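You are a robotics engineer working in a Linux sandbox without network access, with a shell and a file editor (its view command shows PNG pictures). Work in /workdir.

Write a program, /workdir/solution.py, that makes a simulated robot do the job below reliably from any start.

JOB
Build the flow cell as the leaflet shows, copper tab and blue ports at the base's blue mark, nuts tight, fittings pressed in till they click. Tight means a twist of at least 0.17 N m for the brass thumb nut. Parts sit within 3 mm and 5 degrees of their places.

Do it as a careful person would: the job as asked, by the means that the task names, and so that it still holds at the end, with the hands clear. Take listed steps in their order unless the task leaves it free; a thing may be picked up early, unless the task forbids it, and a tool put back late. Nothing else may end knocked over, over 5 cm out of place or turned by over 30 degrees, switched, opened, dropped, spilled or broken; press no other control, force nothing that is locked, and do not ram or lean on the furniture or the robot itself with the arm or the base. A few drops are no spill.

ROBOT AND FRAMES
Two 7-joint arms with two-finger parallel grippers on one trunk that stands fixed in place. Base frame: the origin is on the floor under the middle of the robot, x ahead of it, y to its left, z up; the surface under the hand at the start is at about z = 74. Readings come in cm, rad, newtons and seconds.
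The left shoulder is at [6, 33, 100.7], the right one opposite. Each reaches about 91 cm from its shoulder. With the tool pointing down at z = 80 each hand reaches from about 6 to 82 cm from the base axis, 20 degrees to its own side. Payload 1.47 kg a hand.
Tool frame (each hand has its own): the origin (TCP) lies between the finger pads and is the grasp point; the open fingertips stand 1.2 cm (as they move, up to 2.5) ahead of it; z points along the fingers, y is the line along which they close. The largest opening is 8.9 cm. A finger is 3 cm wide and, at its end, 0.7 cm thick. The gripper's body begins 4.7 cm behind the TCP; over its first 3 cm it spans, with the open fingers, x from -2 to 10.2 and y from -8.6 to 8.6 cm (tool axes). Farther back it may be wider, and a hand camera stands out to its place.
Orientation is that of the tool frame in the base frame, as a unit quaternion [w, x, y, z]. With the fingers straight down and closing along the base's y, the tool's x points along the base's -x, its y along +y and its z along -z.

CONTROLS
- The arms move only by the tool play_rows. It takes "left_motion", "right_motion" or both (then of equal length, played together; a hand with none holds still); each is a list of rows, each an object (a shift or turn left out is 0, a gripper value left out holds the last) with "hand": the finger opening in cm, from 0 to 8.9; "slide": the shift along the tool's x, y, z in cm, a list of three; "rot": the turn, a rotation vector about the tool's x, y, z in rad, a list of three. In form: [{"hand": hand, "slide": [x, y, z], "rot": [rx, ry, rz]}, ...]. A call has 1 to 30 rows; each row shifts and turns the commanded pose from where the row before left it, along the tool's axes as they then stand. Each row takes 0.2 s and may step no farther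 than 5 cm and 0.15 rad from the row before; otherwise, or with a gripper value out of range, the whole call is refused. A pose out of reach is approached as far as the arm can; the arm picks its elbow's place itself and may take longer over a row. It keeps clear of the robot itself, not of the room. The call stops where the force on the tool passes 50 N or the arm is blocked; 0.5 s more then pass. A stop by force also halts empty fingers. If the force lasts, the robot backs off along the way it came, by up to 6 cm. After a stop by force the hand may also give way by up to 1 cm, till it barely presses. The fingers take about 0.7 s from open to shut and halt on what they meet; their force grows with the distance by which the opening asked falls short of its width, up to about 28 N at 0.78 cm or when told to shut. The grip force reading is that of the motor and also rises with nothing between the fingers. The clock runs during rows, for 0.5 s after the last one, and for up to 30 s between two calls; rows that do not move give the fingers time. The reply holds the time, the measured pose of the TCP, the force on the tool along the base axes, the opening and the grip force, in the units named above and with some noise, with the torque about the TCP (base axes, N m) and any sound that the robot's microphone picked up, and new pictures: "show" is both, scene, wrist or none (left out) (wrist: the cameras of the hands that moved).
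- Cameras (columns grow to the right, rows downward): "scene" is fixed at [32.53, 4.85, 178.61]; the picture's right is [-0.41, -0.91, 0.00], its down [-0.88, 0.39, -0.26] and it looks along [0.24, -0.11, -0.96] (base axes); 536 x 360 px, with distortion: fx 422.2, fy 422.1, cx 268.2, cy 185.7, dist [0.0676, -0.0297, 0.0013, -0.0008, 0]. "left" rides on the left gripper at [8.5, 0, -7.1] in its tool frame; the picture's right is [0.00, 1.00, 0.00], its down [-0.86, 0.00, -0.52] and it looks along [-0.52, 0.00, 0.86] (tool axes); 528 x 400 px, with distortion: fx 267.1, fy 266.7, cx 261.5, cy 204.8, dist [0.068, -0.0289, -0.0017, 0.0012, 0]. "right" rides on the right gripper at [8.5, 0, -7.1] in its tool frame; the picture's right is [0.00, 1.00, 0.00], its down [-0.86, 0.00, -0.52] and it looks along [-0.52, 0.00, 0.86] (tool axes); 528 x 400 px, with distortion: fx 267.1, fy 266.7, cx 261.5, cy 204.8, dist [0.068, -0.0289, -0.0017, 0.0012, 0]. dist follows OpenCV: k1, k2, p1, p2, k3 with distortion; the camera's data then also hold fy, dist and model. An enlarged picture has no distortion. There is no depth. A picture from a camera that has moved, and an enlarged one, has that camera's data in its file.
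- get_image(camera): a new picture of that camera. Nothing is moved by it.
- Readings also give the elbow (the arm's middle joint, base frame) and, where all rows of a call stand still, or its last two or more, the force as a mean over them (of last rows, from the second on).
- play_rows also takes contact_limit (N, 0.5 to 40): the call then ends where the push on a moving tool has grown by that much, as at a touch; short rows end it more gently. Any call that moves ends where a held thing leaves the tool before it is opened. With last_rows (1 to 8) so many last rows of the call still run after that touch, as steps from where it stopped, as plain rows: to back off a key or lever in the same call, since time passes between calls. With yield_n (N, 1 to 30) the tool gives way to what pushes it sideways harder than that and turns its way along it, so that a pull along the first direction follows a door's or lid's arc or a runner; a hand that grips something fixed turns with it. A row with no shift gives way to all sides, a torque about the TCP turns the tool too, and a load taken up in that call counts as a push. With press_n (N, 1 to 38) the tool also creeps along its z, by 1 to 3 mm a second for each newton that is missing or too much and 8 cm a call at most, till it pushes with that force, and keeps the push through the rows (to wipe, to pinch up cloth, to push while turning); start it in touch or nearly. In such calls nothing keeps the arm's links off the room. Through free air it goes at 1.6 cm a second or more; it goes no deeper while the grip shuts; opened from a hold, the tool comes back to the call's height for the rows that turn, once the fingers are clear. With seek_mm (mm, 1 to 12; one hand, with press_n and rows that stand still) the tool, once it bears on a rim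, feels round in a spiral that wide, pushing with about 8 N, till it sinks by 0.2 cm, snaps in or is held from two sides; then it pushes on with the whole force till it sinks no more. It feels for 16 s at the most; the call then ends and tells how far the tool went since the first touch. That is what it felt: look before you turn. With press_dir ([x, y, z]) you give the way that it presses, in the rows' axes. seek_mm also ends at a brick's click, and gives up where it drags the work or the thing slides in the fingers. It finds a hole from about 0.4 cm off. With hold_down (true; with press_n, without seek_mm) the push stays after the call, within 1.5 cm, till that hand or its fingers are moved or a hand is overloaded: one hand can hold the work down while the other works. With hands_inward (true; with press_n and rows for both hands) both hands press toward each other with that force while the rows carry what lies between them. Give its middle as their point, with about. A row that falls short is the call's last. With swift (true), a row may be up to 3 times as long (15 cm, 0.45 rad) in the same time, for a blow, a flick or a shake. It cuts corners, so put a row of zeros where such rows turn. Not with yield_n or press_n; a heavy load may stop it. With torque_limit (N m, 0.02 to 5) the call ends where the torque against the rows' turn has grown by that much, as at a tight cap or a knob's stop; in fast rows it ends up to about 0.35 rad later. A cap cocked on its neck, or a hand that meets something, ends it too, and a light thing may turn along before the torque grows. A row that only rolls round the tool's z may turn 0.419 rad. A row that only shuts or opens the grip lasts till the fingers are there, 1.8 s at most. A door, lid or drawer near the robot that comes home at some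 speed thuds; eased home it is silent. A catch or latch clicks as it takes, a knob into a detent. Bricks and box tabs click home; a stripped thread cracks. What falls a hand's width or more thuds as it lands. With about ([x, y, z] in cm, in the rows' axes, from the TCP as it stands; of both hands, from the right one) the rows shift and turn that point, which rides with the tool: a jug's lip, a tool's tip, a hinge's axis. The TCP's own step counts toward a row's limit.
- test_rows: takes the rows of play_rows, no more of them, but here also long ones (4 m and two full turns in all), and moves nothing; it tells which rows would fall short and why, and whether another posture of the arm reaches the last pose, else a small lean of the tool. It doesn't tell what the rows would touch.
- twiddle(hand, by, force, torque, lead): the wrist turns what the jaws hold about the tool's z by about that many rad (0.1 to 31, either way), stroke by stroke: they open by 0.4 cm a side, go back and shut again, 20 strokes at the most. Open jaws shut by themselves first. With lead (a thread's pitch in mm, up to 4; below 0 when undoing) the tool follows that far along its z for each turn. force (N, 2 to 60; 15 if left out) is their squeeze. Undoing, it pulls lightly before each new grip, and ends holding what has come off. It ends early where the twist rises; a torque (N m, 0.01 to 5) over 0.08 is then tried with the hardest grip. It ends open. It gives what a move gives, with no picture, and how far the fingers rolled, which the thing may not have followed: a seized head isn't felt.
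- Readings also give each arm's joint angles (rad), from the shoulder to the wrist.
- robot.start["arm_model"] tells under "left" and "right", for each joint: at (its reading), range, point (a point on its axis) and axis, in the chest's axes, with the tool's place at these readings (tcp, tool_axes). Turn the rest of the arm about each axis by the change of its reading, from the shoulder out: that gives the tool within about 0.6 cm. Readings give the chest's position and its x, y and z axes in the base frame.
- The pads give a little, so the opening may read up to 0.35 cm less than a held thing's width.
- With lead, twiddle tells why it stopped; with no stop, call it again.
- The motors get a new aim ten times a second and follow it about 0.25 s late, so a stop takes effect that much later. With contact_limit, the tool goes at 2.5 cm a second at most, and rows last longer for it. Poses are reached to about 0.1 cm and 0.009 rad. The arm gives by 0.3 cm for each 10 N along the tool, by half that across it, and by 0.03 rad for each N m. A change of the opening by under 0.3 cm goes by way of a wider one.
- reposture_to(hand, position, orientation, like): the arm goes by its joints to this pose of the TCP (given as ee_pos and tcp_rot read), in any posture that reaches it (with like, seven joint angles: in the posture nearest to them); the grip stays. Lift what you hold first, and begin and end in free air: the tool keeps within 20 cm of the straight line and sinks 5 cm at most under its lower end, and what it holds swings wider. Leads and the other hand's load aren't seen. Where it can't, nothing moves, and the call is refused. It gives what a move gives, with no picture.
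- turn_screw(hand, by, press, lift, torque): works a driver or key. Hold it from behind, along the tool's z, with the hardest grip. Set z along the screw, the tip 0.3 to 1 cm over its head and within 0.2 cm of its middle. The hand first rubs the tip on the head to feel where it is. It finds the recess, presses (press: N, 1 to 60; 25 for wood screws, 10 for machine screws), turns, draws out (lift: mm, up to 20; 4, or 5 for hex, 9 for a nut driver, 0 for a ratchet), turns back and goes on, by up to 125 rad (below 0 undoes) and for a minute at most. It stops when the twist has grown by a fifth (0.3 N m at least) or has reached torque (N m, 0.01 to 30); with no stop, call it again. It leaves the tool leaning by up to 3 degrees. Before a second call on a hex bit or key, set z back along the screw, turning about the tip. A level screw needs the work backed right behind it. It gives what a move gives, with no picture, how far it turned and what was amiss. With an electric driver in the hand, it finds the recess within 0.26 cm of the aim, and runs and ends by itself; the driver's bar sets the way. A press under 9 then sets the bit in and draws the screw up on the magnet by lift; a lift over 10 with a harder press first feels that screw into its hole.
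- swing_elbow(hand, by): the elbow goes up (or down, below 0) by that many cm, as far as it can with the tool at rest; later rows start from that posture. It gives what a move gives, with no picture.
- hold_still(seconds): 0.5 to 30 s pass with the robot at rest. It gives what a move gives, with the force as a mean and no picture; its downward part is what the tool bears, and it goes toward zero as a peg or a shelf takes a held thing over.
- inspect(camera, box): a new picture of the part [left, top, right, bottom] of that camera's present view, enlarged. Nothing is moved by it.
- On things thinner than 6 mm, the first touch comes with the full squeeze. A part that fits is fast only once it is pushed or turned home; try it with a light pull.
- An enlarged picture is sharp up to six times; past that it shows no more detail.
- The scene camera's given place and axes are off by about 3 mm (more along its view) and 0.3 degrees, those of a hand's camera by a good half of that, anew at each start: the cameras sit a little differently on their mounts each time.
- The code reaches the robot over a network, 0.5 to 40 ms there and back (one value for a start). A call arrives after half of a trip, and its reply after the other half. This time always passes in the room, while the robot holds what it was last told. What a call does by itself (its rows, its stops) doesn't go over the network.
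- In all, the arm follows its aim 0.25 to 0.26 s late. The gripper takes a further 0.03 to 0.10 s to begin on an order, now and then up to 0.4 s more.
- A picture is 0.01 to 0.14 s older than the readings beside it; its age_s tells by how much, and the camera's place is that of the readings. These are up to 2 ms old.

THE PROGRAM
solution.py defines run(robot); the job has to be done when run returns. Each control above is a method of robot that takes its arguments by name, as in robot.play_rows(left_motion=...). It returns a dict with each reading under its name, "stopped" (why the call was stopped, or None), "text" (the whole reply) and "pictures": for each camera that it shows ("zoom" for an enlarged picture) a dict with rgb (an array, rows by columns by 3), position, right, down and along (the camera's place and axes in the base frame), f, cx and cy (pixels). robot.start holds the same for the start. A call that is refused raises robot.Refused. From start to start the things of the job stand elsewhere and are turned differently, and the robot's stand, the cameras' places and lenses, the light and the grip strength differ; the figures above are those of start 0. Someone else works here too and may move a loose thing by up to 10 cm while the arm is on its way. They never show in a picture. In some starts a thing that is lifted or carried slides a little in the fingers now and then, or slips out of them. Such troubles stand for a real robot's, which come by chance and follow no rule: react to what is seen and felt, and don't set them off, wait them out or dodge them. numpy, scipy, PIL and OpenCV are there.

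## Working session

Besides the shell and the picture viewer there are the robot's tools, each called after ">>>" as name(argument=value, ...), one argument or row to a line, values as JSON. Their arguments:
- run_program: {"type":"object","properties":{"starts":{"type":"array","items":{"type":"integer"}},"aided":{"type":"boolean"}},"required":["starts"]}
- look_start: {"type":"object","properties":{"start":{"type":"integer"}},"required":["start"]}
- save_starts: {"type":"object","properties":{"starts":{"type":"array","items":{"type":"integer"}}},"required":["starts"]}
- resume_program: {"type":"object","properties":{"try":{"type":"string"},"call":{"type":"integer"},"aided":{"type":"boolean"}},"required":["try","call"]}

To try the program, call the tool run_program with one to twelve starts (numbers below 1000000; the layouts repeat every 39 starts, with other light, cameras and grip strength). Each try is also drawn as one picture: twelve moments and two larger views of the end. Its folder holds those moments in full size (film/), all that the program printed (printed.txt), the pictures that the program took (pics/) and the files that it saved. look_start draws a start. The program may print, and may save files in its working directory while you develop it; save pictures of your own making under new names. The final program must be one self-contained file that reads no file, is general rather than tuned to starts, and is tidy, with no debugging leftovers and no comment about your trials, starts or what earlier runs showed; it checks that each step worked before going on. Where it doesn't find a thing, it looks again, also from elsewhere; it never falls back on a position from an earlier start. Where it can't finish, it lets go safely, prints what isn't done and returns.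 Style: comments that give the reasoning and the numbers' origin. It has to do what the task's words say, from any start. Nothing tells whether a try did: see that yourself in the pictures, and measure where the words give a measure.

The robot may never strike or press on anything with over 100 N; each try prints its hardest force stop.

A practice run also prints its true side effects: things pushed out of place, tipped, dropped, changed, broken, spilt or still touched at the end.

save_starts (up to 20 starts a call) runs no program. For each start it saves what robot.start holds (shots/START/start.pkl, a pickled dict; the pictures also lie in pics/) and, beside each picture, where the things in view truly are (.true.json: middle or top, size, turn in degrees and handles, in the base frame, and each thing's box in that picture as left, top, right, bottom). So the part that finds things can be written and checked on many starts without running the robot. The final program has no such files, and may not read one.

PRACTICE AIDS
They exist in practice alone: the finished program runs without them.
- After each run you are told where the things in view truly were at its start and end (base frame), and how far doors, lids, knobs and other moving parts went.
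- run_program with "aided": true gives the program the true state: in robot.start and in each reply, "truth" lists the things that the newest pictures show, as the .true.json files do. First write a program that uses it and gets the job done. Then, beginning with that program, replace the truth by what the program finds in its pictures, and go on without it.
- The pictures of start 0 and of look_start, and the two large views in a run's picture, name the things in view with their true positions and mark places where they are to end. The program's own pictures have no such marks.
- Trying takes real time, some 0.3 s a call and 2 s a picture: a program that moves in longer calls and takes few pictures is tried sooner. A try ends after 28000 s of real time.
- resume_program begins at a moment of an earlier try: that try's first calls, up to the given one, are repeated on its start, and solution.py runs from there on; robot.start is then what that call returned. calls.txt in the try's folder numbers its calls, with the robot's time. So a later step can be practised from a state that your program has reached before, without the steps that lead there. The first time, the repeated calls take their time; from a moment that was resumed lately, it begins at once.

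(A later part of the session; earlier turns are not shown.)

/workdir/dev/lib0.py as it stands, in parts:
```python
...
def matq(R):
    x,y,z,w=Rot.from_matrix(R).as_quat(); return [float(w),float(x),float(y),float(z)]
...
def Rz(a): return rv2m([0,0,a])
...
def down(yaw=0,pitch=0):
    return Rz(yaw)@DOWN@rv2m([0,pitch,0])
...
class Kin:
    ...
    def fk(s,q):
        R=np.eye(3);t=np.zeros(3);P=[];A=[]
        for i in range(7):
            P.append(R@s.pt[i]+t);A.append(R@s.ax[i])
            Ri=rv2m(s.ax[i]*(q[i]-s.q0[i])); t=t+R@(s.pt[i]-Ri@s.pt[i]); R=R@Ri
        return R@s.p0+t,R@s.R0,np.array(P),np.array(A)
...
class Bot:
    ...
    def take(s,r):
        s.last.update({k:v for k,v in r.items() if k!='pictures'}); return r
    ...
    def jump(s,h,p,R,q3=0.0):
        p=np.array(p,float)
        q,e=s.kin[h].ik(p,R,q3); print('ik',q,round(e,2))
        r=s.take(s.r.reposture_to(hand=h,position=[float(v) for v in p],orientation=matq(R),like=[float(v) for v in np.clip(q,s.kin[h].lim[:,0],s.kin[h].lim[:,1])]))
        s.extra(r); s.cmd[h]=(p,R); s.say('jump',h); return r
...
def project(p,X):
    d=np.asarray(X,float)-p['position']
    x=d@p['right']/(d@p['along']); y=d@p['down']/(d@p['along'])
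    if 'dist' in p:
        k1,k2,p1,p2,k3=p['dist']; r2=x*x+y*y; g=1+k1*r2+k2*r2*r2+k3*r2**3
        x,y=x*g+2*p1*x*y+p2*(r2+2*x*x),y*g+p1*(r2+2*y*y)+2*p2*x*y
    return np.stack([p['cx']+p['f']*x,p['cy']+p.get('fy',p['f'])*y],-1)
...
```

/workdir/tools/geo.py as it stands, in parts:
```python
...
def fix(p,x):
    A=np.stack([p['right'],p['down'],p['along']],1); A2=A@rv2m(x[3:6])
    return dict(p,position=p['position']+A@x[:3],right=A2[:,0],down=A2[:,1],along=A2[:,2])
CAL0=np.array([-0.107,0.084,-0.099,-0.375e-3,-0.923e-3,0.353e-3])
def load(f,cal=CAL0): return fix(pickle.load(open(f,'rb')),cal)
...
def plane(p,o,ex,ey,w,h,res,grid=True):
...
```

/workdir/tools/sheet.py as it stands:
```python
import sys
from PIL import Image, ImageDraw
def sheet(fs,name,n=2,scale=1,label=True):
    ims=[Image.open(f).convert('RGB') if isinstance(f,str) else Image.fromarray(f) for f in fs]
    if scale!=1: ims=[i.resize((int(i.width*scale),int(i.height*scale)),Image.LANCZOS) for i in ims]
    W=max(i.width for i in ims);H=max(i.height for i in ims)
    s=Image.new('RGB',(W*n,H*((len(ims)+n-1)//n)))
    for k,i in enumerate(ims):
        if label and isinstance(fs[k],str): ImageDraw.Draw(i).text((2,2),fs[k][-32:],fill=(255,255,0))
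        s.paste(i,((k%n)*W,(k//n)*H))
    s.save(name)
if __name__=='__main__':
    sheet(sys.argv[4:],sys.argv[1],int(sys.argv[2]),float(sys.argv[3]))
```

```bash
cd /workdir; python - <<'E'
exec(open('/workdir/tools/geo.py').read())
for i in range(20):
    st=pickle.load(open(f'shots/{i}/start.pkl','rb')); print(i,st['pictures']['scene']['position'],st['pictures']['scene']['along'],st['right_elbow'],'*' if i in(5,6,8,15,17) else '')
import glob
f=sorted(glob.glob('runs/015_start5/film/*'))
sheet([f[0],f[4],f[6],f[-1],'runs/015_start5/pics/000_left.png',sorted(glob.glob('runs/015_start5/pics/*left.png'))[-1]],'/tmp/a.png',3,1)
E
```

```text
0 [ 32.53   4.85 178.61] [ 0.24  -0.106 -0.965] [0.67, -41.21, 129.02] 
1 [ 40.75 -28.25 176.44] [ 0.201  0.186 -0.962] [-3.92, -35.98, 128.68] 
2 [ 38.47  12.12 169.99] [ 0.211 -0.214 -0.954] [0.22, -35.33, 129.74] 
3 [ 36.1  -25.05 175.74] [ 0.214  0.19  -0.958] [-2.18, -35.33, 129.35] 
4 [ 34.88 -10.11 174.11] [ 0.237  0.05  -0.97 ] [-2.31, -35.49, 129.18] 
5 [ 36.12  19.76 173.5 ] [ 0.184 -0.266 -0.946] [3.72, -35.78, 130.39] *
6 [  7.5   82.54 157.87] [ 0.408 -0.691 -0.597] [7.14, -34.53, 130.41] *
7 [ 37.11 -30.11 172.43] [ 0.143  0.233 -0.962] [0.45, -35.33, 129.65] 
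8 [ 35.83 -27.07 176.5 ] [ 0.182  0.218 -0.959] [5.78, -35.26, 130.51] *
9 [ 36.84  19.77 170.9 ] [ 0.172 -0.283 -0.944] [0.05, -35.69, 129.7] 
10 [ 38.    -0.22 177.45] [ 0.198 -0.03  -0.98 ] [0.75, -35.35, 129.71] 
11 [  8.71  64.39 106.66] [ 0.537 -0.798 -0.272] [3.59, -35.81, 130.3] 
12 [ 40.73 -40.81 175.19] [ 0.188  0.274 -0.943] [4.27, -44.58, 128.14] 
13 [ 35.07   0.81 179.32] [ 0.232 -0.104 -0.967] [2.99, -34.64, 130.22] 
14 [ 39.91  18.24 173.62] [ 0.184 -0.284 -0.941] [13.46, -31.68, 129.2] 
15 [ 43.33  21.46 173.24] [ 0.157 -0.276 -0.948] [4.34, -35.49, 130.26] *
16 [ 27.58  -6.57 172.84] [ 0.346 -0.092 -0.934] [4.49, -20.35, 127.4] 
17 [ 39.22   4.18 174.92] [ 0.198 -0.104 -0.975] [7.75, -35.29, 130.47] *
18 [ 20.9  -21.72 212.12] [ 0.288  0.045 -0.957] [3.4, -17.36, 126.14] 
19 [ 32.74 -29.32 175.38] [ 0.232  0.26  -0.937] [1.62, -35.84, 129.97] 
```

View /tmp/a.png

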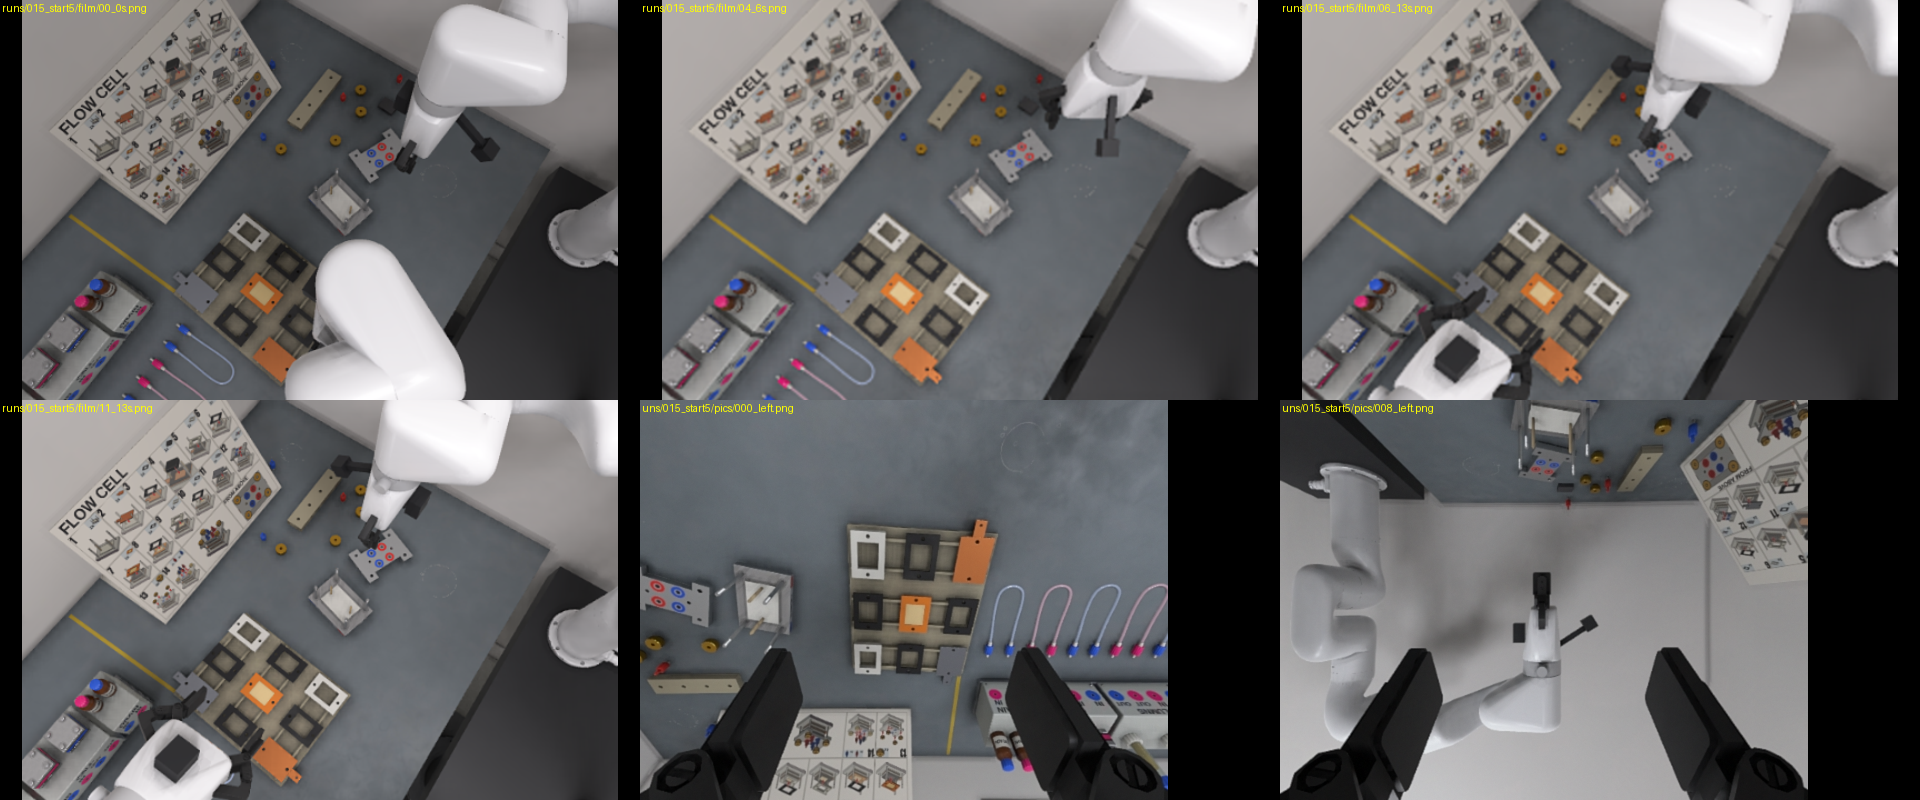

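```bash
cd /workdir; cat > dev/e10.py <<'E'
def run(robot):
    b=Bot(robot); D=np.radians; h='right'
    b.say=lambda *a:None
    def aim(cam,X,up):
        a=np.array(X,float)-cam; a/=np.linalg.norm(a); r=np.cross(-np.array(up,float),a); r/=np.linalg.norm(r); d=np.cross(a,r)
        C=np.array([[0,1,0],[-0.8561,0,-0.5168],[-0.5168,0,0.8561]]).T
        R=np.stack([r,d,a],1)@C.T; return cam-R@[8.5,0,-7.1],R
    b.jump('left',[25,42,105],down(D(150)))
    az=D(50); u=np.array([np.cos(az),np.sin(az),0]); S=np.array([6,-33,0.])
    b.jump(h,S+u*42+[0,0,86],down(az+np.pi))
    out=[]
    for cam,X in((S+u*72+[0,0,132],S+u*15+[0,0,122]),(S+u*55+[0,0,150],S+u*15+[0,0,122]),(np.array([22,20,135.]),S+u*20+[0,0,118])):
        for up in ([0,0,-1],[0,0,1],[-u[1],u[0],0],[u[1],-u[0],0]):
            p,R=aim(cam,X,up)
            try:
                r=b.take(robot.reposture_to(hand='left',position=[float(v) for v in p],orientation=matq(R)))
            except robot.Refused: continue
            r=robot.inspect(camera='left',box=[64,0,464,303]); q=dict(r['pictures']['zoom']); q['q']=b.last['right_joint angles']; out.append(q); break
    pickle.dump(out,open('arm.pkl','wb'))
E
cat dev/lib0.py dev/e10.py > solution.py
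```

```text
(no output)
```

>>> run_program(
  starts=[0],
  aided=true,
)

```text
start 0: the program ran to its end; ended at 16 s after 12 calls; force stops 0; side effects: none; picture: runs/016_start0/film.png
truly, at the start (base frame, cm): cell base middle [58.4, -12.0, 78.2], turned 15.0 degrees; copper cathode middle [46.8, 16.8, 75.6], turned -177.0 degrees; black gasket middle [48.5, 8.9, 75.6], turned -177.0 degrees; white flow frame middle [69.7, 2.1, 75.9], turned 3.0 degrees; black gasket middle [59.4, 1.5, 75.6], turned 3.0 degrees; orange membrane middle [58.9, 9.5, 75.6], turned 3.0 degrees; black gasket middle [69.3, 10.1, 75.6], turned 3.0 degrees; white flow frame middle [49.0, 0.9, 75.9], turned -177.0 degrees; black gasket middle [58.4, 17.5, 75.6], turned 3.0 degrees; titanium anode middle [70.0, 18.2, 75.6], turned 3.0 degrees; carbon felt pad middle [49.4, -41.2, 74.5], turned -83.0 degrees; cell end plate middle [37.9, -22.1, 74.7], turned 92.0 degrees; brass thumb nut middle [45.7, -13.1, 74.8], turned 9.0 degrees; brass thumb nut middle [53.5, -22.2, 74.8], turned 69.0 degrees; brass thumb nut middle [64.1, -25.1, 74.8], turned 36.0 degrees; brass thumb nut middle [55.8, -39.1, 74.8], turned 66.0 degrees
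truly, at the end (base frame, cm): cell base middle [58.4, -12.0, 78.2], turned 15.0 degrees; copper cathode middle [46.8, 16.8, 75.6], turned -177.0 degrees; black gasket middle [48.5, 8.9, 75.6], turned -177.0 degrees; white flow frame middle [69.7, 2.1, 75.9], turned 3.0 degrees; black gasket middle [59.4, 1.5, 75.6], turned 3.0 degrees; orange membrane middle [58.9, 9.5, 75.6], turned 3.0 degrees; black gasket middle [69.3, 10.1, 75.6], turned 3.0 degrees; white flow frame middle [49.0, 0.9, 75.9], turned -177.0 degrees; black gasket middle [58.4, 17.5, 75.6], turned 3.0 degrees; titanium anode middle [70.0, 18.2, 75.6], turned 3.0 degrees; carbon felt pad middle [49.4, -41.2, 74.5], turned -83.0 degrees; cell end plate middle [37.9, -22.1, 74.7], turned 92.0 degrees; brass thumb nut middle [45.7, -13.1, 74.8], turned 9.0 degrees; brass thumb nut middle [53.5, -22.2, 74.8], turned 69.0 degrees; brass thumb nut middle [64.1, -25.1, 74.8], turned 36.0 degrees; brass thumb nut middle [55.8, -39.1, 74.8], turned 66.0 degrees
ik [-0.442 -0.952  0.     2.524  0.     1.57  -0.966] 0.0
ik [ 0.873 -0.005  0.     2.382 -0.     0.765  0.   ] 0.0
```

```bash
cd /workdir; cat > /tmp/f.py <<'E'
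exec(open('/workdir/tools/geo.py').read())
s=pickle.load(open('runs/016_start0/arm.pkl','rb')); st=pickle.load(open('shots/0/start.pkl','rb')); k=Kin(st,'right')
ims=[]
for p in s:
    t,R,P,A=k.fk(np.array(p['q'])); im=cv2.resize(p['rgb'],None,fx=1.3,fy=1.3)
    for j in (1,3,5):
        for l in range(-14,15,2):
            u=project(p,P[j]+A[j]*l)*1.3; cv2.circle(im,(int(u[0]),int(u[1])),3 if l==0 else 2,(255,0,0) if l>0 else (0,0,255) if l<0 else (0,200,0),-1)
    ims.append(im)
print(P,A)
sheet(ims,'/tmp/a.png',3,1)
E
python /tmp/f.py
```

```text
[[  6.013 -33.008 100.69 ]
 [  6.013 -33.008 100.69 ]
 [  5.948 -33.072 129.99 ]
 [  9.314 -29.036 130.006]
 [ 28.08   -6.563 110.618]
 [ 28.08   -6.563 110.618]
 [ 32.946  -0.735 100.924]] [[ 0.     0.     1.   ]
 [-0.721  0.693  0.   ]
 [-0.002 -0.002  1.   ]
 [-0.768  0.641 -0.   ]
 [ 0.443  0.531 -0.722]
 [-0.768  0.641 -0.   ]
 [-0.    -0.001 -1.   ]]
```

View /tmp/a.png

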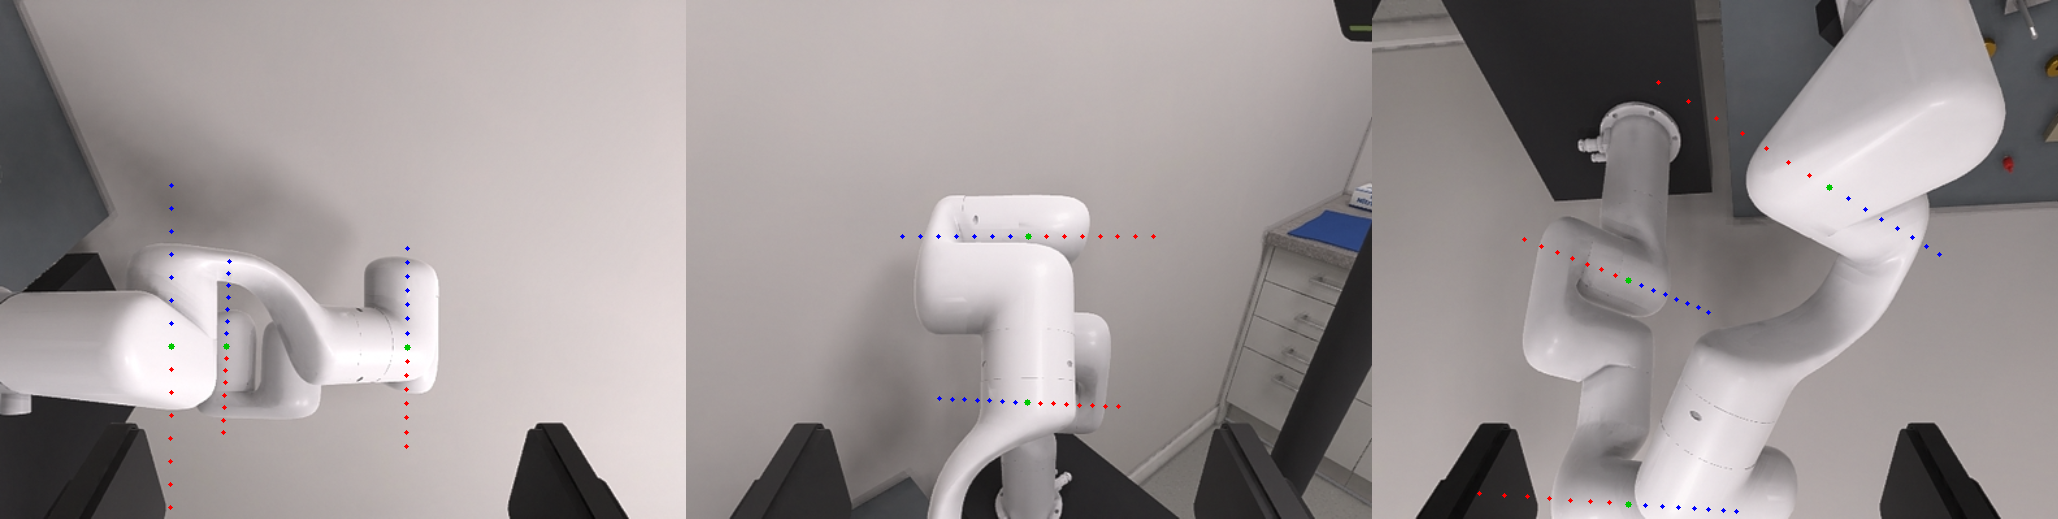

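```bash
cd /workdir; cat > /tmp/f.py <<'E'
exec(open('/workdir/tools/geo.py').read())
import json,glob
seen={}
for f in glob.glob('runs/01[12]_start0/pics/*.true.json')+glob.glob('shots/*/pics/*.true.json')+glob.glob('runs/01[34]*/pics/*.true.json'):
    d=json.load(open(f))
    for t in (d['things'] if isinstance(d,dict) else d): seen.setdefault(t['name'],t)
for k,t in seen.items(): print(k,{a:b for a,b in t.items() if a not in('name','box')})
s=[p for p in pickle.load(open('data/survey0.pkl','rb')) if 'dist' not in p]
s=[fix(p,CAL0) for p in s]
u=Rz(np.radians(3))
ims=[plane(s[2],[71.1,-29.2,75.6],[0,-1,0],[1,0,0],11,4,0.025)]
p=load('runs/005_start0/rack0.pkl'); ims.append(plane(p,[48.5,4.9,75.5],-u[:,1],u[:,0],11,7,0.025))
im=np.vstack(ims); sheet([im],'/tmp/a.png',1,1)
E
python /tmp/f.py
```

```text
cell base {'centre': [51.9, -13.3, 78.2], 'size': [12.0, 8.4, 8.3], 'yaw': 10.0, 'tilt': 0, 'foot_top_z': [74.0, 82.3]}
copper cathode {'centre': [51.1, 20.0, 75.6], 'size': [9.8, 5.0, 0.3], 'yaw': 174.0, 'tilt': 0, 'foot_top_z': [75.5, 75.8]}
black gasket {'centre': [51.5, 11.9, 75.6], 'size': [7.4, 5.0, 0.3], 'yaw': 174.0, 'tilt': 0, 'foot_top_z': [75.5, 75.8]}
white flow frame {'centre': [71.5, 1.9, 75.9], 'size': [7.4, 5.0, 0.8], 'yaw': -6.0, 'tilt': 0, 'foot_top_z': [75.5, 76.3]}
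orange membrane {'centre': [61.9, 10.9, 75.6], 'size': [7.4, 5.0, 0.3], 'yaw': -6.0, 'tilt': 0, 'foot_top_z': [75.5, 75.8]}
titanium anode {'centre': [74.2, 17.7, 75.6], 'size': [9.8, 5.0, 0.3], 'yaw': -6.0, 'tilt': 0, 'foot_top_z': [75.5, 75.8]}
carbon felt pad {'centre': [52.2, -41.8, 74.5], 'size': [4.0, 3.0, 1.0], 'yaw': 22.0, 'tilt': 0, 'foot_top_z': [74.0, 75.0]}
cell end plate {'centre': [40.3, -31.9, 74.7], 'size': [12.0, 8.4, 1.4], 'yaw': 81.0, 'tilt': 0, 'foot_top_z': [74.0, 75.4]}
brass thumb nut {'centre': [63.6, -11.6, 74.8], 'size': [2.5, 2.5, 1.6], 'yaw': -94.0, 'tilt': 0, 'foot_top_z': [74.0, 75.6]}
```

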